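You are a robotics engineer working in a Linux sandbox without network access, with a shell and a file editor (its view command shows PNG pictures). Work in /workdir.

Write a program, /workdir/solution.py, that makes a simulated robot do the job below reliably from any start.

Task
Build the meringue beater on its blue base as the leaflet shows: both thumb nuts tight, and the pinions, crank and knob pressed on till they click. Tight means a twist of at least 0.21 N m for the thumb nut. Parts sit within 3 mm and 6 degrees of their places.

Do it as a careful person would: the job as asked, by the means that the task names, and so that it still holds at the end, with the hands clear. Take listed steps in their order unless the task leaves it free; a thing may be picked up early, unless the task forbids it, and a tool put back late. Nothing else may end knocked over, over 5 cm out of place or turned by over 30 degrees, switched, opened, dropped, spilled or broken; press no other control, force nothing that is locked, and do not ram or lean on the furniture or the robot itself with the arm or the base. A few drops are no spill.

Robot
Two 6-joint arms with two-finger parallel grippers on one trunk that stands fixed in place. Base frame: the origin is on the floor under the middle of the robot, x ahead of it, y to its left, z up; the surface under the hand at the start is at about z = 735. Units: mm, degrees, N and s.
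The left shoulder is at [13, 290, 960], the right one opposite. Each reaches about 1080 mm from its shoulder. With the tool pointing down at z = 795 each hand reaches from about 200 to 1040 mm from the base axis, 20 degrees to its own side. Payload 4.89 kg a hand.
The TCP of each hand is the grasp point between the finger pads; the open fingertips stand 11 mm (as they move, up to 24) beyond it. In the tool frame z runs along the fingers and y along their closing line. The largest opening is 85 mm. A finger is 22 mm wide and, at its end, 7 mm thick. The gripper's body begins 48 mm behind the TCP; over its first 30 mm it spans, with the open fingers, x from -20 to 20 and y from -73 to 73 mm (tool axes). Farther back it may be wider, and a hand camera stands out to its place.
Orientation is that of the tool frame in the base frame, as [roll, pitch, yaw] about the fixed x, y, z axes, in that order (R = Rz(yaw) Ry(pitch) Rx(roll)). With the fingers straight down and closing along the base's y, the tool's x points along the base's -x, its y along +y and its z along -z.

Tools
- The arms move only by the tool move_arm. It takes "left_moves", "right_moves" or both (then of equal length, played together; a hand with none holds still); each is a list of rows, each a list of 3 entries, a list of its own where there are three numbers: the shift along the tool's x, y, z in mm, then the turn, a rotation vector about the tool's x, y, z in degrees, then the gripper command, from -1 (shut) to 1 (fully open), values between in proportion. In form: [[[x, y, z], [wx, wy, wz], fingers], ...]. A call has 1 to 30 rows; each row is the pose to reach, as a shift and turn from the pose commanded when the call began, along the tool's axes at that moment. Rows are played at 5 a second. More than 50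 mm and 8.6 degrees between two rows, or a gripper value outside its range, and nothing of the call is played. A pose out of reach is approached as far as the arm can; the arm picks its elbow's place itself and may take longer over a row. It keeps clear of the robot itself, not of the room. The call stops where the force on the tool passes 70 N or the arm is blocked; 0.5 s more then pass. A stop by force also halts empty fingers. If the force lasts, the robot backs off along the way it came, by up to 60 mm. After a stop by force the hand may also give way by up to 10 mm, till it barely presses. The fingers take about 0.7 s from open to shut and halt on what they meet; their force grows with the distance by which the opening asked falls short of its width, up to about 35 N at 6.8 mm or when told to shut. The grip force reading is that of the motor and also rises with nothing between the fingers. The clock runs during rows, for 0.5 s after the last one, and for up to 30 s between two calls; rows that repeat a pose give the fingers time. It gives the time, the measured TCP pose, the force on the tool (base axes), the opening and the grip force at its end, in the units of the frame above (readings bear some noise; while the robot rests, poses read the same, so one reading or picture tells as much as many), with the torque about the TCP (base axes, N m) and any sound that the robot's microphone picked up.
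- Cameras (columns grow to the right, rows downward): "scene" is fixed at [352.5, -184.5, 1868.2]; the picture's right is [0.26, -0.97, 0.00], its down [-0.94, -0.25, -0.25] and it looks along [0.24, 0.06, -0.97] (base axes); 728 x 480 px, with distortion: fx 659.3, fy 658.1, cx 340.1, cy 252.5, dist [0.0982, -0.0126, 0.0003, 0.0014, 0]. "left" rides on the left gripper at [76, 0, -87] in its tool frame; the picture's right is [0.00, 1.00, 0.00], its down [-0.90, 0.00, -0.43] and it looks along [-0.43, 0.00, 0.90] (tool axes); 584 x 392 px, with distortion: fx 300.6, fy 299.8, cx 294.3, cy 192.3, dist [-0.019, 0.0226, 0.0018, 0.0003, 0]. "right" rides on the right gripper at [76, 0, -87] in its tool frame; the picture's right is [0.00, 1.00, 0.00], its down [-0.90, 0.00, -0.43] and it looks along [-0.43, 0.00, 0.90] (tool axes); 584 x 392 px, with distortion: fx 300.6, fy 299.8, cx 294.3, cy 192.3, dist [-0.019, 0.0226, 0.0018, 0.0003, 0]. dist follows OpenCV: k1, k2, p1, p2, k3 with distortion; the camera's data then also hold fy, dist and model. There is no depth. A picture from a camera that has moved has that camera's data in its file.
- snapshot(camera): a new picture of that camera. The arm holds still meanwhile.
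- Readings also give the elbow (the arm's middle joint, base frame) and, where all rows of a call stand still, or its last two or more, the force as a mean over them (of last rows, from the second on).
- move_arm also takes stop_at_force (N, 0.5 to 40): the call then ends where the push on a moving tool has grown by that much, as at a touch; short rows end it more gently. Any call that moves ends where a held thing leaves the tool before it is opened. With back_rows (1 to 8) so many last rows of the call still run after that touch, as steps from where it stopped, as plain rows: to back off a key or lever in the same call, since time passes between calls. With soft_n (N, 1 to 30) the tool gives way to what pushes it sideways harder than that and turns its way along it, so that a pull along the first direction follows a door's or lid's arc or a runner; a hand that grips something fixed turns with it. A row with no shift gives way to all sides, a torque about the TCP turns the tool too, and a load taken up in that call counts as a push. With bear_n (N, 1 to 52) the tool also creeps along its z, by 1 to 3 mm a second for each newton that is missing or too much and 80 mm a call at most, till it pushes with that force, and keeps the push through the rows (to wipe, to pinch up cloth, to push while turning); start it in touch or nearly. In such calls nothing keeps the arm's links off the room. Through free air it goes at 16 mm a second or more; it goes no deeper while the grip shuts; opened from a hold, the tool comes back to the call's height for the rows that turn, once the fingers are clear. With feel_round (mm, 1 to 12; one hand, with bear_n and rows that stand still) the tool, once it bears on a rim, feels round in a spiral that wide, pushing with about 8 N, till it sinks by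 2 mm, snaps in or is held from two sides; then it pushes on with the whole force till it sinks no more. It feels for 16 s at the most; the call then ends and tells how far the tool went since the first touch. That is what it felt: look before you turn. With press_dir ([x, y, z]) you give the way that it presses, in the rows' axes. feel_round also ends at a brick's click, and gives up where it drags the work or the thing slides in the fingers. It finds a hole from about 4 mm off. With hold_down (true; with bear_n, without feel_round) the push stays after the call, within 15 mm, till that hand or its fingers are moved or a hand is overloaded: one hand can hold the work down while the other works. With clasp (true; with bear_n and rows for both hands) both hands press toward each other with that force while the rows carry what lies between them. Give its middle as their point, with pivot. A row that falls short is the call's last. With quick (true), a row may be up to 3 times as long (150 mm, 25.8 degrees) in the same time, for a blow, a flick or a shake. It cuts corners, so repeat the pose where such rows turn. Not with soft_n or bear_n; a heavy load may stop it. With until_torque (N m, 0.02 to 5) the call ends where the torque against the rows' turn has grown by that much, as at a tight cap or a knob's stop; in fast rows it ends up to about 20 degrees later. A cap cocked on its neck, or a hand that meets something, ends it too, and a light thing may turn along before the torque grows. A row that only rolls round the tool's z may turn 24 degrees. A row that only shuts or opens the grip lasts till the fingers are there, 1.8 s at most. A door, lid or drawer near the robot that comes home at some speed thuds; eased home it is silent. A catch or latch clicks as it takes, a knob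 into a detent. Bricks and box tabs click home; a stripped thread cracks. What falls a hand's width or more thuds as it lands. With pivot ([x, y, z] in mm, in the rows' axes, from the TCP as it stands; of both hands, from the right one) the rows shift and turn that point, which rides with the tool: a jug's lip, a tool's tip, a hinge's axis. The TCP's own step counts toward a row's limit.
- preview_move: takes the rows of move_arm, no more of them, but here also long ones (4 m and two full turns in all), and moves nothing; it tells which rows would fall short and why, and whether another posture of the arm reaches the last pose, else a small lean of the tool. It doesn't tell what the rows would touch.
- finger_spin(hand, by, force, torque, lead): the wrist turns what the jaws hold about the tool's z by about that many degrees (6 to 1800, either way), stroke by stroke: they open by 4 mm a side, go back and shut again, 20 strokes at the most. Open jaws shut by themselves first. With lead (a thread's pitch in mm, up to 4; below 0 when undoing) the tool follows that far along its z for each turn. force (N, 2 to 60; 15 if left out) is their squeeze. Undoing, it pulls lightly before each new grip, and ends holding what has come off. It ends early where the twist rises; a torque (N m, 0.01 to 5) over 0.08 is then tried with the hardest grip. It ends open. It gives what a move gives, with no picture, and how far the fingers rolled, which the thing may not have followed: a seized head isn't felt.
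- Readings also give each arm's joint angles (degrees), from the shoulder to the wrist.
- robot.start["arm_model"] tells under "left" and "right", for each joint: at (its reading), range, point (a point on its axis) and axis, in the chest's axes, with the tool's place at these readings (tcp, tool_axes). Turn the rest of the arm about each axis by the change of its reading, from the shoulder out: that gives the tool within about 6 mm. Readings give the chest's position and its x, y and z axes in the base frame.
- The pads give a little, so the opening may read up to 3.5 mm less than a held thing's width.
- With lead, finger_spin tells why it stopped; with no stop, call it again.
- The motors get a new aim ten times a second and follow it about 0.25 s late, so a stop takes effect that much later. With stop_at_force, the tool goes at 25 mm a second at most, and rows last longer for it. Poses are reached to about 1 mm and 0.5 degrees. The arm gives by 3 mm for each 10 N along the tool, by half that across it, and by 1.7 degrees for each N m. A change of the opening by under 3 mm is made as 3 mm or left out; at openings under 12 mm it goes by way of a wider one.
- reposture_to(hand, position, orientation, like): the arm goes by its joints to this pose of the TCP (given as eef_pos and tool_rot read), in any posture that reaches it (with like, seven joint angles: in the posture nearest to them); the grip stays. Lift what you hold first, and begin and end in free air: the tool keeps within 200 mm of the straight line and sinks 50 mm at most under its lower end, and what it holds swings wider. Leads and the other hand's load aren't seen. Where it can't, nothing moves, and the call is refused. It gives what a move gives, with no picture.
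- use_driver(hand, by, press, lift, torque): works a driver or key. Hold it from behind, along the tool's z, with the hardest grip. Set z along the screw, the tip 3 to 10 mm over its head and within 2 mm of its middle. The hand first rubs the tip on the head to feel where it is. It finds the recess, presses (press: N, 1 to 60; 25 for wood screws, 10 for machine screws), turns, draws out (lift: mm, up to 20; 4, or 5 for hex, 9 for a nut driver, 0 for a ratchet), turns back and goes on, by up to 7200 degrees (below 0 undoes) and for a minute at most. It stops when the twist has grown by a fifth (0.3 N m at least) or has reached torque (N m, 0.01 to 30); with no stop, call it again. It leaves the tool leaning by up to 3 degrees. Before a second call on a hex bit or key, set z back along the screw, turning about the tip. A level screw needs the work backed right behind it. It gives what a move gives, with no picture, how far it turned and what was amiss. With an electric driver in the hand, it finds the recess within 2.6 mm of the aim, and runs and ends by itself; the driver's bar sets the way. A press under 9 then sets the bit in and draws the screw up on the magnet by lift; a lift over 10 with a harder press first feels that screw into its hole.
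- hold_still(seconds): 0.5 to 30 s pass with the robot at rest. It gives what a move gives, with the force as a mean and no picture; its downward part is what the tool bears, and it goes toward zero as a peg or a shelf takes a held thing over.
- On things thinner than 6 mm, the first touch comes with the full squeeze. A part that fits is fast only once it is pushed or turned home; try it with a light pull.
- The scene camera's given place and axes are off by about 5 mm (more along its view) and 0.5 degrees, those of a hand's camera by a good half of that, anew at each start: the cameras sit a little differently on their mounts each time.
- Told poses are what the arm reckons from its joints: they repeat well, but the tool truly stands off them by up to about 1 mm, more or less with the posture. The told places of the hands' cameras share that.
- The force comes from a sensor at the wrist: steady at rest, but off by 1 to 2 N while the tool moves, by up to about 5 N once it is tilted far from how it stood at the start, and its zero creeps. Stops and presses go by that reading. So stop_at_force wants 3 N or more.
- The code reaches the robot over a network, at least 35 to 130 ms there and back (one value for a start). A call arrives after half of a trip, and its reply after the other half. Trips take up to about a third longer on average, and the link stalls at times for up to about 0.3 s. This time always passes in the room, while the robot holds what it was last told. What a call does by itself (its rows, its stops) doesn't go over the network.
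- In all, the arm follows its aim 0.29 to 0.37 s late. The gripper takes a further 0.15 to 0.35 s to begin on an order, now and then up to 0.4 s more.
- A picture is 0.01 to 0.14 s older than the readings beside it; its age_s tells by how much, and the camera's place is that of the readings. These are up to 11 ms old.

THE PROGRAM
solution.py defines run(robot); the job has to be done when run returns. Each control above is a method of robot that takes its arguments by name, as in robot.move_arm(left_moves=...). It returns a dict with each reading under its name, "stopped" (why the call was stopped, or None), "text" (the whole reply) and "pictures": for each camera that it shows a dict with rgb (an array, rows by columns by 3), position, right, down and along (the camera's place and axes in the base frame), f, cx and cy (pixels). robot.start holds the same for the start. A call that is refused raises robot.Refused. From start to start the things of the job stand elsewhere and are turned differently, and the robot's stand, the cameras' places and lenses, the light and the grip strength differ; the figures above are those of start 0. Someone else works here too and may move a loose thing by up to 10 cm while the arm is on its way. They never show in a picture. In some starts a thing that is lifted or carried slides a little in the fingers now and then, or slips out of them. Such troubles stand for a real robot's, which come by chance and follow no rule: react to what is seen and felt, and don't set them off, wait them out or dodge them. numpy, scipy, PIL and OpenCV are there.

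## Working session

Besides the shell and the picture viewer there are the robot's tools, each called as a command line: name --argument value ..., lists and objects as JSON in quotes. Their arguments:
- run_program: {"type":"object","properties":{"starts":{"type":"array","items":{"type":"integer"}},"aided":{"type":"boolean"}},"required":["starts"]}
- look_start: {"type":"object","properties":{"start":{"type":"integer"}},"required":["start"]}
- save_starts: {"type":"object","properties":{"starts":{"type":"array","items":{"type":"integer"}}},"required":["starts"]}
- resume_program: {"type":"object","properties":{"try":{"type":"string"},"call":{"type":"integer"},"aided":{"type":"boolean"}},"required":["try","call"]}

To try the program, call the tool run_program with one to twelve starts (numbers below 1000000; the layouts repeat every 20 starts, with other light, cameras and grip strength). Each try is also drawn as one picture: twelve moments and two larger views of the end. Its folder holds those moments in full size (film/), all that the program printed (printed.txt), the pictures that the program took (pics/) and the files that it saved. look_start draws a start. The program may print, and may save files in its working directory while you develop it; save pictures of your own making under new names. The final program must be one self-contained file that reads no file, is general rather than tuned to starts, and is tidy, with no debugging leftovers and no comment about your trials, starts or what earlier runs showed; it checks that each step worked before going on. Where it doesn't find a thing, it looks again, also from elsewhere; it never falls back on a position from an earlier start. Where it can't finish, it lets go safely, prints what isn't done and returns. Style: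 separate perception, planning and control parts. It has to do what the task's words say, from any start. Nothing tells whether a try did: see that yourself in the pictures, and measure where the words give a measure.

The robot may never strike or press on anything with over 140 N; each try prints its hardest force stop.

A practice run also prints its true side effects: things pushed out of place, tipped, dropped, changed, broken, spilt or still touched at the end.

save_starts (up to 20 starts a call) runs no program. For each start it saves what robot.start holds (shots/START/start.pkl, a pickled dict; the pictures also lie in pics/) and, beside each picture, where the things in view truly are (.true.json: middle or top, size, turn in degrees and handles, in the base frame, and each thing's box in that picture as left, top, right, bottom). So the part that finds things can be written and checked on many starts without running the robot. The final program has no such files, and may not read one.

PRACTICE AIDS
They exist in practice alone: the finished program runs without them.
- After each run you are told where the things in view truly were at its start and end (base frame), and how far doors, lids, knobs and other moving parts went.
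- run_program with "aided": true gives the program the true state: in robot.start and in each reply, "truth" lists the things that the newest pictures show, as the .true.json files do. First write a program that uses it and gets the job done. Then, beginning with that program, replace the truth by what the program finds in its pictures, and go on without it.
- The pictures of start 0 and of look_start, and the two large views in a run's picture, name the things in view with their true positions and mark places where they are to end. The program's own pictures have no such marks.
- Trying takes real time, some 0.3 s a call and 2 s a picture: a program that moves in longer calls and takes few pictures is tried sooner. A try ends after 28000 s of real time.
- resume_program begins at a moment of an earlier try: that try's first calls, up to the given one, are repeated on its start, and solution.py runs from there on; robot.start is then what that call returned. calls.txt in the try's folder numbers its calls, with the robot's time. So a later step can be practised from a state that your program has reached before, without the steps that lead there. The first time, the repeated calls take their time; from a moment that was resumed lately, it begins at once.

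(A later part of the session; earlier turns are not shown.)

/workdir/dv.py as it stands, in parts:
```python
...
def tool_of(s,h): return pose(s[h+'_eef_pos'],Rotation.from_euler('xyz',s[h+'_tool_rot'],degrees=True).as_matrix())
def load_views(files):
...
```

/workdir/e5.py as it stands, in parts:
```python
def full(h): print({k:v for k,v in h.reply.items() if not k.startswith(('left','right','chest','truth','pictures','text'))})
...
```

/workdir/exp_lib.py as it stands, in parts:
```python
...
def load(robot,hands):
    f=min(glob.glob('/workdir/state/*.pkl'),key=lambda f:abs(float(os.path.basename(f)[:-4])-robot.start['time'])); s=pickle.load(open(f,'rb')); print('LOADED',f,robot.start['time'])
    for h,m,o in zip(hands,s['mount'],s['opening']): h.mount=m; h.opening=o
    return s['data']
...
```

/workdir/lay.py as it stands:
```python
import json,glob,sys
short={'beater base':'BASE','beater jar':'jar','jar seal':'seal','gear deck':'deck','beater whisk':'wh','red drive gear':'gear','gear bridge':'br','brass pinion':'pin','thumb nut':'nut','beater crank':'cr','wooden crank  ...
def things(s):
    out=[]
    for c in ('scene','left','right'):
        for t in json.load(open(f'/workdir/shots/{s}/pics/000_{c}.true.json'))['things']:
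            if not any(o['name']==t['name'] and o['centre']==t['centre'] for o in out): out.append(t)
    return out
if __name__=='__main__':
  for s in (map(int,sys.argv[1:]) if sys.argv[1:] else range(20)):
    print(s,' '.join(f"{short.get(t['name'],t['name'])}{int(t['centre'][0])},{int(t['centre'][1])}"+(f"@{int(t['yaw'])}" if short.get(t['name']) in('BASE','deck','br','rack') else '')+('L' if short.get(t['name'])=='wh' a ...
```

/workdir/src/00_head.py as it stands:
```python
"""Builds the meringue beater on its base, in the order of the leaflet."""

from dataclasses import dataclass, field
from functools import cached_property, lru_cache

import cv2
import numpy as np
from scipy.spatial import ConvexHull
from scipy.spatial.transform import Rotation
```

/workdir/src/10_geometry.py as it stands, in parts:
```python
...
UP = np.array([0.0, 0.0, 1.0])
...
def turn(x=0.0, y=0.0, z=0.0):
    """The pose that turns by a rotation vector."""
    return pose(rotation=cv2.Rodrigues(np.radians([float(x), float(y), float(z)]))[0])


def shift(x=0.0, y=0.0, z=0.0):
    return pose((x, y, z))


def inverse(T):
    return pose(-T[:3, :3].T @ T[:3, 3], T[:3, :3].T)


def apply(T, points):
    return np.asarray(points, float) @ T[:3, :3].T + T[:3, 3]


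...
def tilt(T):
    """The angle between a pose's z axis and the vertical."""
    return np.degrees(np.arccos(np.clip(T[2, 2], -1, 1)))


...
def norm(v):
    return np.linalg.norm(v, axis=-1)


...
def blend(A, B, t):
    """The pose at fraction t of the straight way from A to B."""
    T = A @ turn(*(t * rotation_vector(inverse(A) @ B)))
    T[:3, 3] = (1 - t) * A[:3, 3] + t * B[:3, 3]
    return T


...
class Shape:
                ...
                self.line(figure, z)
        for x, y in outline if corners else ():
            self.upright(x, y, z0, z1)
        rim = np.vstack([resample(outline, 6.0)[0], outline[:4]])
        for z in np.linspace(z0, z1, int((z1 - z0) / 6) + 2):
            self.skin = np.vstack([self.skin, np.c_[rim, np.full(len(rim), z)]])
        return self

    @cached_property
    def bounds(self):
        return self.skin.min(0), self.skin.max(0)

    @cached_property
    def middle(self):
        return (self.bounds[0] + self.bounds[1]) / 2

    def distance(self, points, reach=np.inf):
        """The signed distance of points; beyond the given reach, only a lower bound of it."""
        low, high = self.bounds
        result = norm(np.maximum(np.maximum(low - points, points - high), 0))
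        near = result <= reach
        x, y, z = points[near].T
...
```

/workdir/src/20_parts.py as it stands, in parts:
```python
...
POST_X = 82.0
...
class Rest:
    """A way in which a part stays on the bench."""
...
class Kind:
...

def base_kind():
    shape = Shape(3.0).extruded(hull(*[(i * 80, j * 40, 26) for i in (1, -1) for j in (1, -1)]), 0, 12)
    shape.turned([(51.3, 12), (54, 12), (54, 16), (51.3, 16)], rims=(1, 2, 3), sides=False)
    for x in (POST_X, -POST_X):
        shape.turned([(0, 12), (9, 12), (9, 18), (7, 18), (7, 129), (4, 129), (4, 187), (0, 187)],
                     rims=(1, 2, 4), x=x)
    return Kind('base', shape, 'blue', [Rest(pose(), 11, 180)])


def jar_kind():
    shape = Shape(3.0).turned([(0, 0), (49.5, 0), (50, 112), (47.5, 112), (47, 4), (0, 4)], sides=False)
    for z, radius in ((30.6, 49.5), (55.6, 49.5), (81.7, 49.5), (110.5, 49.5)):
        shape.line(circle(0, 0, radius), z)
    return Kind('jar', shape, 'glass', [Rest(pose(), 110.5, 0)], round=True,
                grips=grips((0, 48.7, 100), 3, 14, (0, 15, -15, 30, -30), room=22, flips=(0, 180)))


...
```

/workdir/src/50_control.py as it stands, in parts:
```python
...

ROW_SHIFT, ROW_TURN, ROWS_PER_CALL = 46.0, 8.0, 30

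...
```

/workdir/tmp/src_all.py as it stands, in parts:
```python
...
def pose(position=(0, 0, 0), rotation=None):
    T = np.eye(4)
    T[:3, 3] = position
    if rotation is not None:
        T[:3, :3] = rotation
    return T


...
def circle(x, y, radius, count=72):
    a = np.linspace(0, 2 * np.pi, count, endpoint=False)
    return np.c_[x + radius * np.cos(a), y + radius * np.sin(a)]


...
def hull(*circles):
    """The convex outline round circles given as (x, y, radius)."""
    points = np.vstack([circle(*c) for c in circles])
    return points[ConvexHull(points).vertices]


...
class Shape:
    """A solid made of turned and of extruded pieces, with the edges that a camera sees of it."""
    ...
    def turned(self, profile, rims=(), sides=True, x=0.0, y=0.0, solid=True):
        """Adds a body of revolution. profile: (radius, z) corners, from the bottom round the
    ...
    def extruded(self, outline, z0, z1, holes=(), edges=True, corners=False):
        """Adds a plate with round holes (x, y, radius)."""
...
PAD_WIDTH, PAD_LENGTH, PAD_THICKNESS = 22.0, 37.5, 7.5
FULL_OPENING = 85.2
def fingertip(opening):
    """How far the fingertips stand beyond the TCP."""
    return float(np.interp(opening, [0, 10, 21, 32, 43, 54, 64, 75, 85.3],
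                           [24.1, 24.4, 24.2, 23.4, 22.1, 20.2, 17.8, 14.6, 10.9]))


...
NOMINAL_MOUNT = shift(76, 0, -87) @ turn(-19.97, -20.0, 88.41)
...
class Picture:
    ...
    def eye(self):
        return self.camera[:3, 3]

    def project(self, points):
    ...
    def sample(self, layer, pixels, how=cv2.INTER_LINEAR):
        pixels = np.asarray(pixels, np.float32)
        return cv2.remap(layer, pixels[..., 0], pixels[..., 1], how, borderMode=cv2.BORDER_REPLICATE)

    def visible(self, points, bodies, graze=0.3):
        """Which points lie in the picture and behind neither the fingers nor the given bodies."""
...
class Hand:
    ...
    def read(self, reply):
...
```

View /workdir/tmp/a.png

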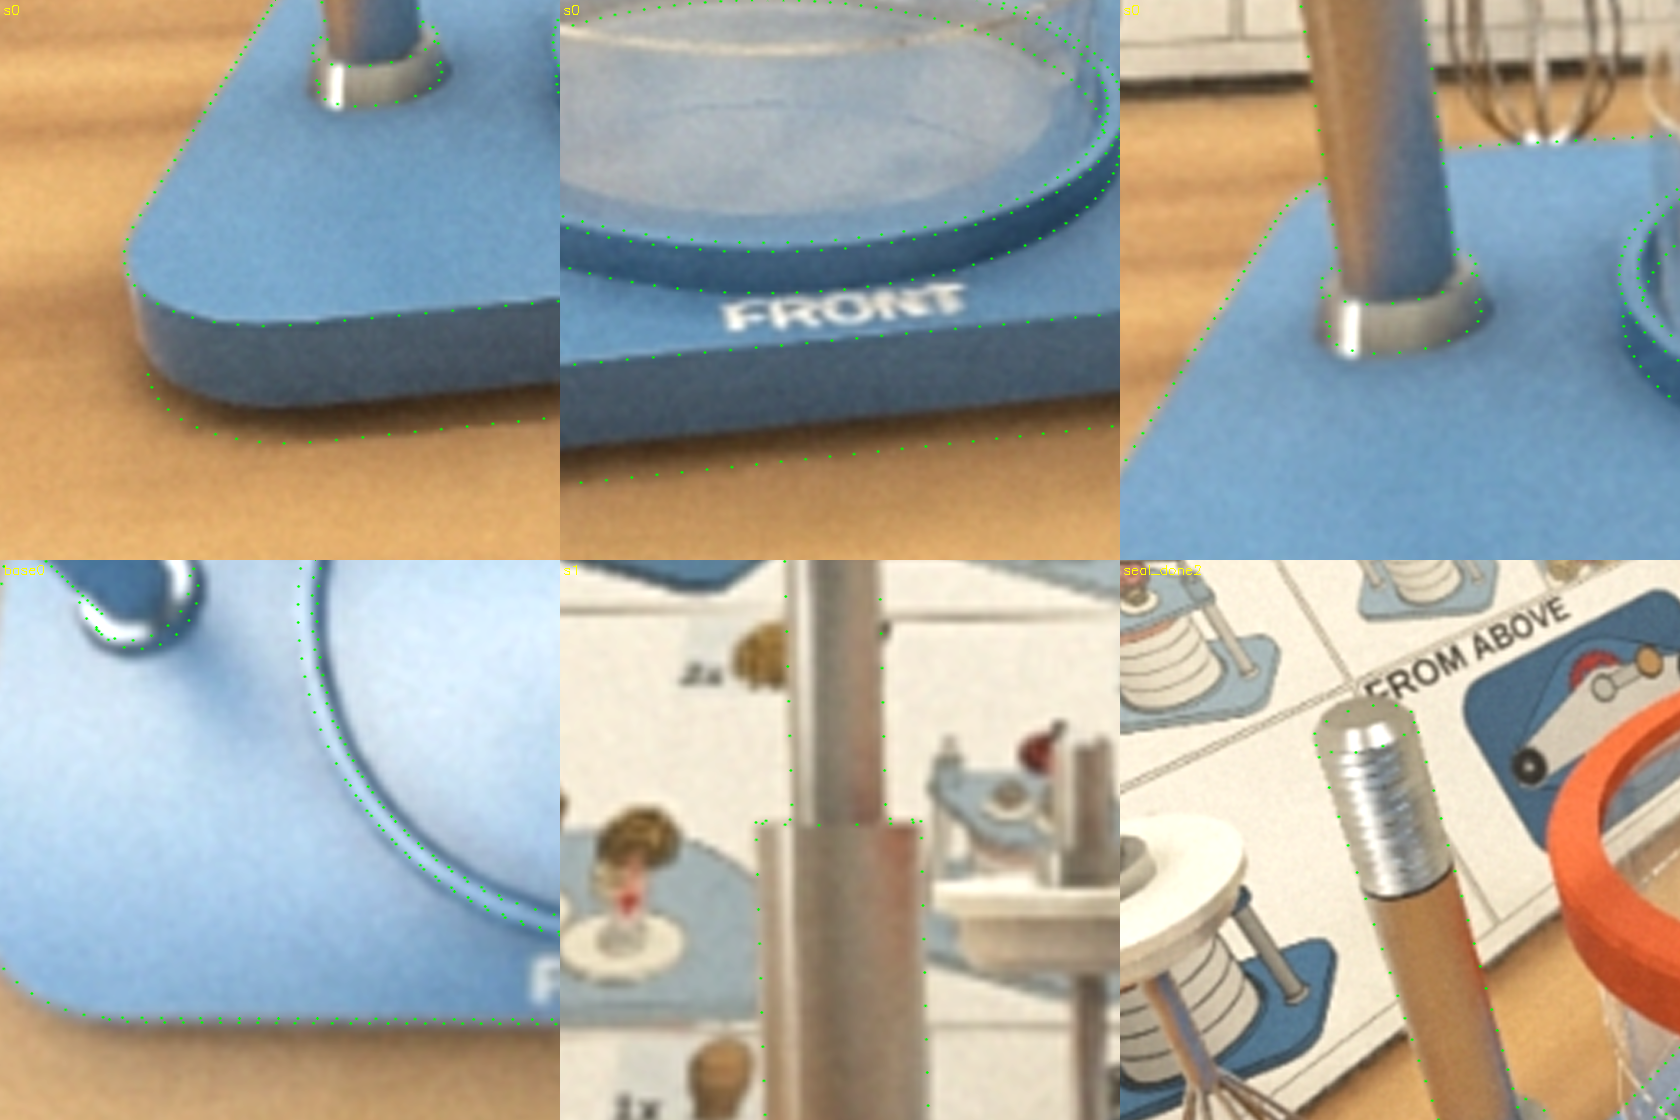

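```bash
cd /workdir && python3 - <<'EOF'
import re
p='src/20_parts.py'; s=open(p).read()
a=s.index('def base_kind'); b=s.index('def jar_kind')
s=s[:a]+'''def base_kind():
    shape = Shape(3.0).extruded(hull(*[(i * 80, j * 40, 26) for i in (1, -1) for j in (1, -1)]), 3, 14.8)
    shape.turned([(52.4, 14.8), (55, 14.8), (55, 20.6), (52.4, 20.6)], rims=(1, 2, 3), sides=False)
    for x in (POST_X, -POST_X):
        shape.turned([(0, 14.8), (10, 14.8), (9, 20.7), (6.9, 20.7), (6.9, 132), (3.9, 132), (3.9, 186.8),
                      (2.8, 188), (0, 188)], rims=(1, 2, 4, 6), x=x)
    return Kind('base', shape, 'blue', [Rest(pose(), 14, 180)])


'''+s[b:]
open(p,'w').write(s)
EOF
python3 - <<'EOF'
import pickle,numpy as np
s=pickle.load(open('/workdir/shots/0/start.pkl','rb')); print(list(s)); m=s['arm_model']['right']
print({k:(v if k!='joints' else [(j['at'],j['range'],j['point'],j['axis']) for j in v]) for k,v in m.items()} if isinstance(m,dict) else m)
P=[pickle.load(open(f'/workdir/shots/{i}/start.pkl','rb')) for i in range(20)]
print({(tuple(np.round(np.array(p['left_eef_pos'])/10).astype(int)),tuple(np.round(np.array(p['right_eef_pos'])/10).astype(int))) for p in P})
print([round(p['pictures']['scene']['position'][0]) for p in P])
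EOF
python3 - <<'EOF'
import cv2,numpy as np,pickle
ims=[cv2.resize(pickle.load(open(f'/workdir/runs/004_start{i}/scene.pkl','rb'))['pictures']['scene']['rgb'][:,:,::-1],(728,480)) for i in (1,5,8,11)]
cv2.imwrite('/workdir/tmp/a.png',np.vstack([np.hstack(ims[:2]),np.hstack(ims[2:])]))
EOF
```

```text
['stopped', 'text', 'time', 'left_eef_pos', 'left_tool_rot', 'left_ft_force', 'left_wrist_torque', 'left_width', 'left_gripper_force', 'left_joint angles', 'left_elbow', 'right_eef_pos', 'right_tool_rot', 'right_ft_force', 'right_wrist_torque', 'right_width', 'right_gripper_force', 'right_joint angles', 'right_elbow', 'chest position', 'chest axes', 'pictures', 'arm_model']
{'at': [-12.4, -19.74, 0.0, 116.08, 96.39, 89.99, -12.34], 'range': [[-170.0, 170.0], [-95.0, 112.0], [0.0, 0.0], [2.0, 164.0], [-66.0, 273.0], [-170.0, 170.0], [-175.0, 175.0]], 'point': [[60.0, -420.0, 0.0], [89.6, -285.2, 0.0], [89.6, -285.2, 0.0], [-78.7, -382.3, 400.0], [301.8, -466.0, 356.8], [329.1, -342.0, 356.8], [426.8, -363.4, 256.9]], 'axis': [[0.0, 0.0, 1.0], [0.2147, 0.9767, 0.0], [0.0, 0.0, 0.0], [0.2147, 0.9767, 0.0], [-0.2147, -0.9767, 0.0], [-0.9767, 0.2147, -0.001], [0.001, 0.0, -1.0]], 'slides': [False, False, False, False, False, False, False], 'tcp': [427.0, -363.4, 114.8], 'tool_axes': [[-1.0, 0.0011, -0.001], [0.0011, 1.0, 0.0], [0.001, 0.0, -1.0]]}
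{((np.int64(61), np.int64(14), np.int64(105)), (np.int64(65), np.int64(-40), np.int64(103))), ((np.int64(55), np.int64(8), np.int64(102)), (np.int64(59), np.int64(-35), np.int64(99))), ((np.int64(53), np.int64(19), np.int64(101)), (np.int64(62), np.int64(-34), np.int64(101))), ((np.int64(59), np.int64(12), np.int64(101)), (np.int64(59), np.int64(-53), np.int64(101))), ((np.int64(56), np.int64(7), np.int64(105)), (np.int64(66), np.int64(-46), np.int64(108))), ((np.int64(56), np.int64(3), np.int64(106)), (np.int64(45), np.int64(-47), np.int64(108))), ((np.int64(64), np.int64(7), np.int64(100)), (np.int64(51), np.int64(-38), np.int64(104))), ((np.int64(58), np.int64(14), np.int64(100)), (np.int64(49), np.int64(-40), np.int64(106))), ((np.int64(64), np.int64(7), np.int64(100)), (np.int64(43), np.int64(-36), np.int64(107))), ((np.int64(56), np.int64(7), np.int64(104)), (np.int64(47), np.int64(-42), np.int64(104))), ((np.int64(59), np.int64(5), np.int64(100)), (np.int64(50), np.int64(-37), np.int64(105))), ((np.int64(54), np.int64(14), np.int64(105)), (np.int64(66), np.int64(-46), np.int64(103))), ((np.int64(55), np.int64(12), np.int64(109)), (np.int64(61), np.int64(-46), np.int64(103))), ((np.int64(56), np.int64(5), np.int64(108)), (np.int64(54), np.int64(-41), np.int64(108))), ((np.int64(56), np.int64(3), np.int64(108)), (np.int64(47), np.int64(-37), np.int64(100))), ((np.int64(64), np.int64(22), np.int64(98)), (np.int64(54), np.int64(-27), np.int64(109))), ((np.int64(55), np.int64(8), np.int64(100)), (np.int64(67), np.int64(-38), np.int64(100))), ((np.int64(57), np.int64(50), np.int64(98)), (np.int64(35), np.int64(-44), np.int64(106))), ((np.int64(59), np.int64(9), np.int64(107)), (np.int64(62), np.int64(-46), np.int64(108))), ((np.int64(56), np.int64(5), np.int64(106)), (np.int64(52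), np.int64(-42), np.int64(100)))}
[352, 397, 337, 327, 333, 222, 295, 451, 354, 417, 380, 500, 340, 527, 394, 264, 332, 228, 385, 184]
```

View /workdir/tmp/a.png

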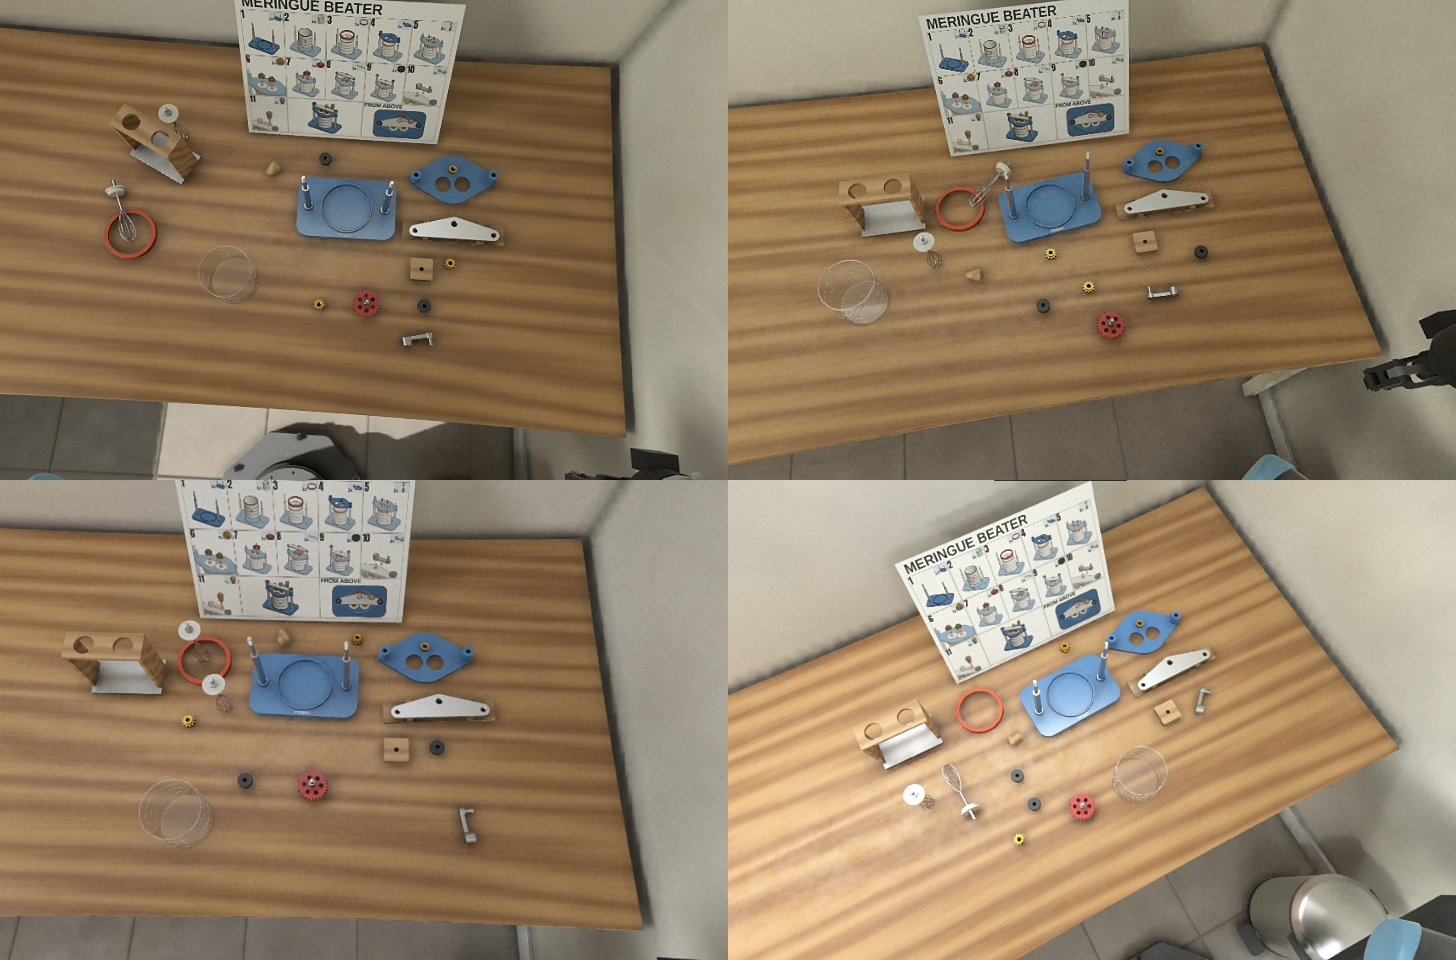

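```bash
cd /workdir && cat > src/40_planning.py <<'EOF'
# ----------------------------------------------------------------------------
# Planning, part 1: what an arm reaches and what it would touch
# ----------------------------------------------------------------------------

ROW_SHIFT, ROW_TURN = 46.0, 8.0
FAR = 60.0                  # gaps wider than this all count the same
TRAVEL_HEIGHT = 235.0       # long ways pass this far above the bench
BACK_OFF = 60.0             # the hand comes and goes this far along its fingers


class Arm:
    """An arm's kinematics. Its six coordinates are the azimuth of its plane, the wrist's radius and
    height in that plane, the tool's elevation in the plane and sway out of it, and the tool's roll."""

    UPPER_ARM, FOREARM, OFFSET, WRIST, HAND, STRETCH = 425.0, 392.0, 134.0, 100.0, 242.0, 806.0
    RADII = np.array([62, 52, 62, 52, 62, 50, 50, 52, 54, 56, 70], float)

    def __init__(self, side):
        self.side = side
        self.root = np.array([60.0, 420.0 * side, 960.0])

    @staticmethod
    def axes(azimuth, elevation):
        """Outward along the plane, across it, and along the middle link of the wrist."""
        out = np.stack([np.cos(azimuth), np.sin(azimuth), np.zeros_like(azimuth)], -1)
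        return out, np.cross(UP, out), np.cos(elevation)[:, None] * out + np.sin(elevation)[:, None] * UP

    def coordinates(self, tools):
        x, z = tools[:, :3, 0], tools[:, :3, 2]
        d = tools[:, :3, 3] - self.HAND * z - self.root
        azimuth = np.arctan2(d[:, 1], d[:, 0]) + np.arcsin(self.side * self.OFFSET / np.maximum(norm(d[:, :2]), 135))
        elevation = np.arctan2(z[:, 0] * np.cos(azimuth) + z[:, 1] * np.sin(azimuth), -z[:, 2])
        out, across, link = self.axes(azimuth, elevation)
        wrist = d - self.WRIST * link
        sway = np.arcsin(np.clip((z * across).sum(1), -1, 1))
        roll = np.arctan2((x * np.cross(z, link)).sum(1), -(x * link).sum(1))
        return np.c_[np.degrees(azimuth), (wrist * out).sum(1), wrist[:, 2], np.degrees([elevation, sway, roll]).T]

    def tools(self, q):
        out, across, link = self.axes(np.radians(q[:, 0]), np.radians(q[:, 3]))
        sway, roll = np.radians(q[:, 4:5]), np.radians(q[:, 5:6])
        z = np.cos(sway) * np.cross(across, link) + np.sin(sway) * across
        x = np.sin(roll) * np.cross(z, link) - np.cos(roll) * link
        tools = np.tile(np.eye(4), (len(q), 1, 1))
        tools[:, :3, :3] = np.stack([x, np.cross(z, x), z], -1)
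        tools[:, :3, 3] = (self.root + q[:, 1:2] * out + q[:, 2:3] * UP - self.side * self.OFFSET * across
                           + self.WRIST * link + self.HAND * z)
        return tools

    def reaches(self, q):
        stretch = np.hypot(q[:, 1], q[:, 2])
        return ((stretch <= self.STRETCH + 1.5) & (stretch > 240) & (q[:, 1] > 60) & (-self.side * q[:, 0] < 55)
                & (q[:, 3] > -56) & (q[:, 3] < 85) & (np.abs(q[:, 4]) < 58) & (np.abs(q[:, 5]) < 168))

    def effort(self, q):
        """How awkward postures are."""
        stretch = np.hypot(q[:, 1], q[:, 2])
        return (np.maximum(stretch - 760, 0) / 40 + stretch / 1000 + (q[:, 5] / 150) ** 4
                + np.maximum(-q[:, 3], 0) / 40 + np.abs(q[:, 4]) / 60)

    def balls(self, q):
        """The middles of balls, of sizes RADII, that cover the wrist and the forearm."""
        out, across, link = self.axes(np.radians(q[:, 0]), np.radians(q[:, 3]))
        stretch = np.hypot(q[:, 1], q[:, 2])
        cosine = (self.UPPER_ARM ** 2 + stretch ** 2 - self.FOREARM ** 2) / (2 * self.UPPER_ARM * stretch)
        rise = (np.arctan2(q[:, 2], q[:, 1]) + np.arccos(np.clip(cosine, -1, 1)))[:, None]
        elbow = self.root + self.UPPER_ARM * (np.cos(rise) * out + np.sin(rise) * UP)
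        first = self.root + q[:, 1:2] * out + q[:, 2:3] * UP
        second = first - self.side * self.OFFSET * across
        third = second + self.WRIST * link
        return np.stack([third, (second + third) / 2, second, (first + second) / 2, first]
                        + [first + t * (elbow - first) for t in np.linspace(1 / 6, 1, 6)], 1)

    def raised(self, q, height):
        """The posture higher up, drawn in as far as the arm's length demands."""
        q = q + np.outer(height, [0, 0, 1, 0, 0, 0])
        q[:, 1] = np.minimum(q[:, 1], np.sqrt(np.maximum(self.STRETCH ** 2 - q[:, 2] ** 2, 0)))
        return q


@lru_cache(maxsize=None)
def hand_balls(opening):
    """Balls (x, y, z, radius) in the tool frame that cover the gripper and its camera."""
    y, tip = opening / 2, fingertip(opening)
    finger = [(x, y + t, tip - back, 0) for x in np.linspace(-PAD_WIDTH / 2, PAD_WIDTH / 2, 5)
              for t in (0, PAD_THICKNESS) for back in (0, 6, 14, 24, PAD_LENGTH)]
    finger += [(0, y + 6.5, tip - back, 7.5) for back in (13, 21, 29)]
    finger += [(0, y + 17, tip - 47, 18), (0, y / 2 + 30, -60, 25), (0, 45, -84, 31), (0, 15, -70, 27)]
    body = [(0, 0, -108, 45), (0, 0, -150, 48), (0, 0, -195, 50), (82, 0, -100, 30), (50, 0, -112, 23),
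            (-42, 0, -102, 31)]
    return np.vstack([finger, np.array(finger) * (1, -1, 1, 1), body])


def load_balls(kind, held):
    """The same for a thing that is held."""
    skin = kind.shape.skin[::len(kind.shape.skin) // 260 + 1]
    return np.c_[apply(held, skin), np.zeros(len(skin))]


def spread(tools, balls):
    return np.einsum('pij,nj->pni', tools[:, :3, :3], balls[:, :3]) + tools[:, None, :3, 3]


def gaps_to(bodies, points, radii):
    """For each row of balls, the least gap between them and the bodies."""
    flat, sizes = points.reshape(-1, 3), np.tile(radii, len(points))
    least = np.full(len(flat), FAR)
    for body in bodies:
        corners = apply(body.pose, body.kind.shape.corners)
        outside = np.maximum(corners.min(0) - flat, flat - corners.max(0)).max(1)
        near = np.flatnonzero(outside - sizes < least)
        if len(near):
            least[near] = np.minimum(least[near], body.distance(flat[near]) - sizes[near])
    return least.reshape(len(points), -1).min(1)


def gaps(scene, arm, tools, opening, ignore=()):
    """At each tool pose, the arm's gap to things and walls, and to the bench; -FAR out of reach."""
    q = arm.coordinates(tools)
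    ok = arm.reaches(q)
    things, bench = np.full(len(q), -FAR), np.full(len(q), -FAR)
    if ok.any():
        balls = hand_balls(round(opening))
        points = np.concatenate([spread(tools[ok], balls), arm.balls(q[ok])], 1)
        radii = np.r_[balls[:, 3], arm.RADII]
        things[ok] = np.minimum(gaps_to([b for b in scene.bodies if b not in ignore], points, radii),
                                (scene.bench.to_walls(points) - radii).min(1))
        bench[ok] = (points[..., 2] - radii).min(1) - BENCH_Z
    return things, bench


def load_gaps(scene, tools, load, held):
    """At each tool pose, a held body's gap to the other things and the bench."""
    points = spread(tools, load_balls(load.kind, held))
    others = [body for body in scene.bodies if body is not load]
    return np.minimum(gaps_to(others, points, np.zeros(points.shape[1])), points[..., 2].min(1) - BENCH_Z)


def route(scene, arm, start, goal, opening, load=None, held=None):
    """Rows that lead from one tool pose to another, slowly where they pass close to something."""
    ends = np.array([start, goal])
    q_ends = arm.coordinates(ends)
    balls = np.vstack([hand_balls(round(opening))] + ([load_balls(load.kind, held)] if load else []))
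    lowest = (spread(ends, balls)[..., 2] - balls[:, 3]).min(1) - BENCH_Z
    long_way = norm((goal - start)[:2, 3]) > 160
    best = None
    for top in (TRAVEL_HEIGHT, 280, 330) + ((190, 140) if long_way else (0, lowest.max(), lowest.max() + 50, 190)):
        high = q_ends + np.outer(np.maximum(top - lowest, 0), [0, 0, 1, 0, 0, 0])
        corners = [q_ends[0], high[0], high[1], q_ends[1]]
        q = np.vstack([np.linspace(a, b, int(np.abs((b - a) / (0.7, 8, 8, 2, 2, 4)).max()) + 2)
                       for a, b in zip(corners, corners[1:])])
        tools = arm.tools(np.vstack([q[:1], arm.raised(q[1:-1], np.zeros(len(q) - 2)), q[-1:]]))
        free = np.minimum(*gaps(scene, arm, tools, opening, [load]))
        if load:
            free = np.minimum(free, load_gaps(scene, tools, load, held))
        leaving = norm(tools[:, :3, 3] - start[:3, 3]) < 25
        if free[-1] <= 0 or (free < np.where(leaving, min(free[0] - 1, 3), min(free[-1] - 1, 3))).any():
            continue
        steps = inverse_all(tools[:-1]) @ tools[1:]
        stride = np.clip(6 + 0.9 * minimum_filter1d(free, 5)[1:], 6, ROW_SHIFT)
        spans = np.maximum(norm(steps[:, :3, 3]) / stride,
                           np.degrees(Rotation.from_matrix(steps[:, :3, :3]).magnitude()) / ROW_TURN)
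        clock = np.r_[0, np.cumsum(spans + 1e-6)]
        cost = clock[-1] + 2 * spans[free[1:] < 15].sum() + 100 * (long_way and top < TRAVEL_HEIGHT)
        if best is None or cost < best[0]:
            best = cost, clock, tools
    if best is None:
        return None
    _, clock, tools = best
    at = np.interp(np.linspace(0, clock[-1], int(clock[-1]) + 2)[1:], clock, np.arange(len(clock)))
    return [blend(tools[min(int(i), len(tools) - 2)], tools[min(int(i), len(tools) - 2) + 1],
                  i - min(int(i), len(tools) - 2)) for i in at]


def viewpoints(scene, arm, point, distance, marks=None, ignore=()):
    """Tool poses, the best first, from which the open hand's camera sees a point and the marks round it."""
    azimuth = np.degrees(np.arctan2(*(point - arm.root)[1::-1]))
    sight = (turn(y=10) @ NOMINAL_MOUNT)[:3, 2]
    options = [(lean, farther, turn(z=azimuth) @ turn(y=-lean) @ turn(z=roll) @ turn(y=180))
               for lean in (0, 15, 30) for farther in (1, 1.3, 1.7) for roll in range(-150, 151, 30)]
    tools = np.array([shift(*point) @ T @ shift(*(-sight * distance * farther - NOMINAL_MOUNT[:3, 3]))
                      for _, farther, T in options])
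    free = np.minimum(*gaps(scene, arm, tools, FULL_OPENING))
    costs = (np.array([lean / 20 + 4 * (farther - 1) for lean, farther, _ in options])
             + arm.effort(arm.coordinates(tools)) + np.maximum(30 - free, 0) / 8)
    chosen = [i for i in np.argsort(costs) if free[i] > 12][:24]
    marks = point[None] if marks is None else marks
    others = [body for body in scene.bodies if body not in ignore]
    for i in chosen:
        costs[i] += 12 * (1 - in_sight((tools[i] @ NOMINAL_MOUNT)[:3, 3], marks, others).mean())
    return [(costs[i], tools[i]) for i in sorted(chosen, key=lambda i: costs[i])]
EOF
cat > src/45_moves.py <<'EOF'
# ----------------------------------------------------------------------------
# Planning, part 2: which hand takes a part how, and where it is set down between
# ----------------------------------------------------------------------------

REGRIP_COST = 7.0


@dataclass(eq=False)
class Spot:
    """A pose for a part, and the height from which it is lowered there."""
    pose: np.ndarray
    rise: float = 20.0
    seat: bool = False
    risk: float = 0.0


@dataclass(eq=False)
class Move:
    """One carry of a part."""
    cost: float
    arm: Arm
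    grip: Grip
    pick: np.ndarray
    spot: Spot


def stances(scene, arm, body, spot, grip, ignore=(), spins=None):
    """The cost and the tool pose of the best way to hold a part at a spot, or (inf, None)."""
    if spins is None:
        spins = np.arange(0, 360, 15) if body.kind.round else (0,)
    tools = np.array([spot.pose @ turn(z=spin) for spin in spins]) @ inverse(grip.held)
    lifted = [shift(z=spot.rise * t) @ tools for t in (0.5, 1)]
    usable = arm.reaches(arm.coordinates(tools)) & arm.reaches(arm.coordinates(lifted[1])) & (tools[:, 2, 2] < -0.4)
    tools, lifted = tools[usable], [poses[usable] for poses in lifted]
    if not len(tools):
        return np.inf, None
    ignore = [body, *ignore]
    ways = [(tools @ shift(z=-back * BACK_OFF), grip.opening) for back in (0.15, 0.35, 0.65, 1)]
    ways += [(tools @ shift(z=fingertip(grip.width) - fingertip(grip.opening)), grip.opening), (tools, grip.width)]
    ways += [(poses, grip.width) for poses in lifted]
    found = np.array([gaps(scene, arm, poses, opening, ignore) for poses, opening in ways])
    things, bench = found[:, 0].min(0), found[:, 1].min(0)
    costs = (arm.effort(arm.coordinates(lifted[1])) + np.degrees(np.arccos(-tools[:, 2, 2].clip(-1, 1))) / 25
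             + 8 * np.maximum(1 - things / 14, 0) ** 2 + np.maximum(1 - things / FAR, 0))
    costs[(things < 0.5) | (bench < 0.7)] = np.inf
    if spot.seat:
        costs += grip.lean / 12
    return costs.min(), tools[costs.argmin()]


def lifts_freely(scene, body, ignore=()):
    """Whether nothing lies on a body or hangs over it."""
    tools = np.array([shift(z=height) for height in (6, 12, 20, 30, 45)])
    points = spread(tools, load_balls(body.kind, body.pose))
    others = [b for b in scene.bodies if b is not body and b not in ignore and not b.built_in]
    return gaps_to(others, points, np.zeros(points.shape[1])).min() > 0


def free_places(scene, body, count=3):
    """Roomy points of the bench, within easy reach of both hands and apart from each other."""
    grid = np.array([(x, y, BENCH_Z) for x in np.arange(360, 900, 20.0) for y in np.arange(-420, 421, 20.0)])
    columns = grid[:, None] + np.outer([4, 12, 20, 50, 120], UP)
    room = scene.bench.to_edge(grid) - 30
    for other in scene.bodies:
        if other is not body:
            room = np.minimum(room, other.distance(columns.reshape(-1, 3)).reshape(len(grid), -1).min(1))
    low, high = body.kind.shape.bounds
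    room = room - (high - low)[:2].max() / 2
    merit = np.where(room > 25, np.minimum(room, 90) - 0.12 * norm(grid[:, :2] - (560, 0)), -np.inf)
    places = []
    while len(places) < count and np.isfinite(merit.max()):
        places.append(grid[merit.argmax()])
        merit[norm(grid - places[-1]) < 150] = -np.inf
    return places


def bench_spots(scene, body):
    """Where and how a part could be set down to be taken anew."""
    spots = []
    for place in free_places(scene, body):
        for rest in body.kind.rests:
            if rest.risk is not None:
                turns = (0,) if rest.period == 0 or body.kind.round and tilt(rest.pose) < 10 else (0, 90, 180, 270)
                spots += [Spot(shift(*place) @ turn(z=angle) @ rest.pose, risk=rest.risk) for angle in turns]
    return spots


def next_move(scene, arms, body, seat, aside=False, ignore=(), direct=False):
    """The first carry of the cheapest series that brings a part to its seat, or None.
    With `aside`, that first carry ends on the bench; with `direct`, it has to be the only one."""
    if not lifts_freely(scene, body, ignore):
        return None
    holds = [(arm, grip) for arm in arms for grip in body.kind.grips]

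    def table(spot):
        return np.array([stances(scene, arm, body, spot, grip, ignore)[0] + grip.risk / 2 for arm, grip in holds])

    here = Spot(level(body))
    picks = table(here)
    if not np.isfinite(picks).any():
        return None
    spots, tables, onward = [seat], [table(seat)], np.zeros(1)
    if aside or not direct and (picks + tables[0]).min() > REGRIP_COST + 4:
        spots += bench_spots(scene, body)
        tables += [table(spot) for spot in spots[1:]]
        carries = (np.array(tables)[:, None] + np.array(tables)).min(2)
        carries += np.array([REGRIP_COST + spot.risk for spot in spots])[:, None]
        onward = np.r_[0, np.full(len(spots) - 1, 1000.0 if aside else np.inf)]
        for _ in range(2):
            onward = np.minimum(onward, (carries + onward).min(1))
        if aside:
            onward[0] = np.inf
    costs = picks + np.array(tables) + onward[:, None]
    if not np.isfinite(costs).any():
        return None
    spot, hold = np.unravel_index(costs.argmin(), costs.shape)
    arm, grip = holds[hold]
    return Move(costs.min(), arm, grip, stances(scene, arm, body, here, grip, ignore)[1], spots[spot])


def blocker(scene, arms, body, seat):
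    """The loose part that has to be moved before this one can be brought to its seat, or None."""
    near = [other for other in scene.bodies if other is not body and other.kind.grips and not other.built_in]
    near.sort(key=lambda other: gaps_to([other], apply(body.pose, body.kind.shape.skin)[None], 0)[0])
    for count in range(1, 4):
        if next_move(scene, arms, body, seat, ignore=near[:count]):
            return near[count - 1]
    return None
EOF
python3 - <<'EOF'
p='/workdir/src/10_geometry.py'; s=open(p).read()
s=s.replace('''def apply(T, points):''','''def inverse_all(poses):
    return np.linalg.inv(poses)


def apply(T, points):''') if False else s
s=s.replace('''    @cached_property
    def middle(self):''','''    @cached_property
    def corners(self):
        return np.array(list(product(*np.transpose(self.bounds))))

    @cached_property
    def middle(self):''')
open(p,'w').write(s)
p='/workdir/src/40_planning.py'; s=open(p).read()
s=s.replace('inverse_all(tools[:-1])','np.linalg.inv(tools[:-1])')
s=s.replace('''    at = np.interp(np.linspace(0, clock[-1], int(clock[-1]) + 2)[1:], clock, np.arange(len(clock)))
    return [blend(tools[min(int(i), len(tools) - 2)], tools[min(int(i), len(tools) - 2) + 1],
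                  i - min(int(i), len(tools) - 2)) for i in at]''','''    at = np.interp(np.linspace(0, clock[-1], int(clock[-1]) + 2)[1:-1], clock, np.arange(len(clock)))
    return [blend(tools[int(i)], tools[int(i) + 1], i % 1) for i in at] + [goal]''')
s=s.replace('''    def raised(self, q, height):
        """The posture higher up, drawn in as far as the arm's length demands."""
        q = q + np.outer(height, [0, 0, 1, 0, 0, 0])
        q[:, 1] = np.minimum(q[:, 1], np.sqrt(np.maximum(self.STRETCH ** 2 - q[:, 2] ** 2, 0)))
        return q''','''    def drawn_in(self, q):
        """The postures with the wrist drawn in as far as the arm's length demands."""
        radius = np.minimum(q[:, 1], np.sqrt(np.maximum(self.STRETCH ** 2 - q[:, 2] ** 2, 0)))
        return np.c_[q[:, 0], radius, q[:, 2:]]''')
s=s.replace("tools = arm.tools(np.vstack([q[:1], arm.raised(q[1:-1], np.zeros(len(q) - 2)), q[-1:]]))","tools = arm.tools(arm.drawn_in(q))")
open(p,'w').write(s)
p='/workdir/src/00_head.py'; s=open(p).read()
s=s.replace('lru_cache\n','lru_cache\nfrom itertools import product\n').replace('from scipy.spatial import','from scipy.ndimage import minimum_filter1d\nfrom scipy.spatial import',1)
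open(p,'w').write(s)
p='/workdir/src/50_control.py'; s=open(p).read()
s=s.replace('ROW_SHIFT, ROW_TURN, ROWS_PER_CALL = 46.0, 8.0, 30','ROWS_PER_CALL = 30')
open(p,'w').write(s)
EOF
python3 - <<'EOF'
import sys; sys.path.insert(0,'/workdir')
from dv import *
for s in range(3):
    r=pickle.load(open(f'/workdir/shots/{s}/start.pkl','rb'))
    for h,sd in (('left',1),('right',-1)):
        A=Arm(sd); T=tool_of(r,h)[None]@turn(20*s,-10*s,50*s); q=A.coordinates(T); print(q,np.abs(A.tools(q)-T).max().round(6),A.balls(q)[0,-1],r[h+'_elbow'],r[h+'_joint angles'])
EOF
```

```text
[[-19.87 568.57 286.9    0.    -0.    19.87]] 0.0 [ 236.86  356.07 1341.13] [235.1, 349.0, 1341.0] [19.9, 26.3, 0.0, 77.6, 103.9, 90.0, 19.9]
[[-12.38 245.89 356.43   0.1    0.02  12.28]] 0.0 [ -80.34 -389.18 1359.97] [-78.9, -382.2, 1360.1] [-12.4, -19.7, 0.0, 116.1, 96.4, 90.0, -12.3]
[[-17.67 465.69 331.56   7.34 -20.42 -31.63]] 0.0 [ 139.15  394.78 1376.8 ] [173.0, 358.2, 1365.1] [25.7, 17.7, 0.0, 78.7, 96.4, 90.0, 25.7]
[[  1.26 307.8  266.94  -0.   -21.65 -51.88]] 0.0 [   7.68 -421.15 1381.77] [-17.8, -397.1, 1376.9] [-11.6, -11.0, 0.0, 120.9, 109.8, 90.0, -11.6]
[[   5.94  548.53  250.04  -22.99  -32.36 -117.25]] 0.0 [ 239.46  438.67 1344.8 ] [196.1, 397.1, 1362.0] [6.8, 18.9, 0.0, 91.6, 110.5, 90.0, 6.8]
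[[  14.87  507.9   360.73  -27.75  -28.52 -126.61]] 0.0 [ 174.79 -389.51 1368.07] [51.0, -413.0, 1385.1] [1.4, -1.1, 0.0, 99.5, 98.3, 90.0, 1.4]
```

```bash
cd /workdir
cat > c1.py <<'EOF'
from dv import *
from lay import things
lev={'beater base':(14,(35,0)),'gear deck':(7,(0,45)),'jar seal':(11,(49,0)),'red drive gear':(23,(22,0)),'brass pinion':(12,(6.5,0)),'thumb nut':(15,(9,0)),'beater whisk':(118,(14,0)),'gear bridge':(22,(0,0)),'wooden crank knob':(18,(0,0)),'beater crank':(12,(0,0)),'gear block':(18,(12,0))}
out={k:[] for k in lev}; out['wood']=[]
for s in range(12):
    V=load_views([f'runs/004_start{s}/{n}.pkl' for n in ('left0','left1','right0','right1')]); row=[]
    for v in V:
        lg=np.log(cv2.GaussianBlur(v.data['rgb'].astype(np.float32),(0,0),.8)+8)
        g=np.array([(x,y,735) for x in range(450,800,10) for y in range(-500,500,10)],float); ok=v.visible(g,[])
        S=v.sample(lg,v.project(g[ok])[None])[0]; b=np.median(S,0); f=lambda c:np.c_[(c-b)[:,2]-(c-b)[:,0],(c-b)[:,1]-(c-b)[:,0],(c-b)[:,1]]
        out['wood']+=list(f(S)[::20]); row.append(np.exp(b)-8)
        for t in things(s):
            if t['name'] in lev and (t['name']!='beater whisk' or t['tilt']<10):
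                z,(r,yy)=lev[t['name']]; P=np.array([(t['centre'][0]+x,t['centre'][1]+y+yy,735+z) for x,y in circle(0,0,r,8)]); ok=v.visible(P,[])
                if ok.all(): out[t['name']].append(np.median(f(v.sample(lg,v.project(P)[None])[0]),0))
    print(s,row[0].round(),row[2].round(),end=' | ')
print()
for k,a in out.items(): print(k.ljust(18),len(a),*[np.percentile(np.array(a)[:,j],[3,15,50,85,97]) for j in range(3)])
print(V[0].eye,V[1].eye)
EOF
python3 c1.py
```

```text
0 [125.  94.  65.] [130. 102.  75.] | 1 [135. 111.  82.] [135. 102.  70.] | 2 [129.  91.  57.] [157. 119.  77.] | 3 [191. 149. 107.] [169. 135.  99.] | 4 [165. 128.  88.] [170. 135.  94.] | 5 [171. 135.  93.] [143. 108.  69.] | 6 [181. 137.  91.] [150. 118.  79.] | 7 [153. 115.  75.] [154. 121.  81.] | 8 [158. 127.  93.] [163. 126.  91.] | 9 [172. 128.  86.] [166. 127.  88.] | 10 [149. 115.  81.] [169. 127.  90.] | 11 [159. 128.  95.] [161. 124.  90.] | 
beater base        29 [0.73 0.82 1.07 1.13 1.15] [0.31 0.38 0.54 0.57 0.58] [-0.05 -0.04  0.01  0.07  0.19]
gear deck          33 [0.27 0.77 1.08 1.12 1.14] [0.08 0.33 0.54 0.56 0.58] [-0.26 -0.09 -0.04  0.    0.19]
jar seal           29 [-0.56 -0.53 -0.49 -0.41 -0.3 ] [-0.46 -0.44 -0.4  -0.36 -0.25] [-0.49 -0.33 -0.26 -0.23 -0.2 ]
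red drive gear     21 [-0.56 -0.48 -0.42 -0.12 -0.09] [-0.68 -0.65 -0.6  -0.39 -0.34] [-0.76 -0.66 -0.57 -0.32 -0.27]
brass pinion       59 [-0.73 -0.63 -0.47 -0.09  0.14] [-0.12 -0.06 -0.02  0.09  0.14] [-0.55 -0.37 -0.08  0.33  0.41]
thumb nut          52 [0.26 0.4  0.48 0.51 0.54] [0.08 0.17 0.2  0.21 0.23] [-0.74 -0.7  -0.57 -0.42 -0.32]
beater whisk       31 [0.37 0.43 0.46 0.49 0.51] [0.19 0.2  0.21 0.22 0.23] [0.36 0.37 0.42 0.46 0.53]
gear bridge        26 [0.21 0.33 0.43 0.49 0.53] [0.09 0.12 0.18 0.2  0.23] [-0.11  0.08  0.22  0.33  0.46]
wooden crank knob  23 [-0.06 -0.02  0.02  0.07  0.12] [0.   0.03 0.04 0.06 0.08] [0.11 0.12 0.17 0.21 0.24]
beater crank       18 [-0.08 -0.06 -0.01  0.07  0.14] [-0.05 -0.04 -0.    0.02  0.03] [-0.7  -0.61 -0.38 -0.3  -0.17]
gear block         23 [-0.07 -0.02  0.03  0.06  0.07] [-0.03  0.02  0.04  0.05  0.05] [0.01 0.07 0.14 0.19 0.2 ]
wood               4432 [-0.24 -0.12 -0.02  0.24  1.05] [-0.12 -0.05 -0.    0.09  0.54] [-0.49 -0.17  0.    0.13  0.24]
[ 375.95  169.57 1147.65] [ 646.65  169.77 1147.75]
```

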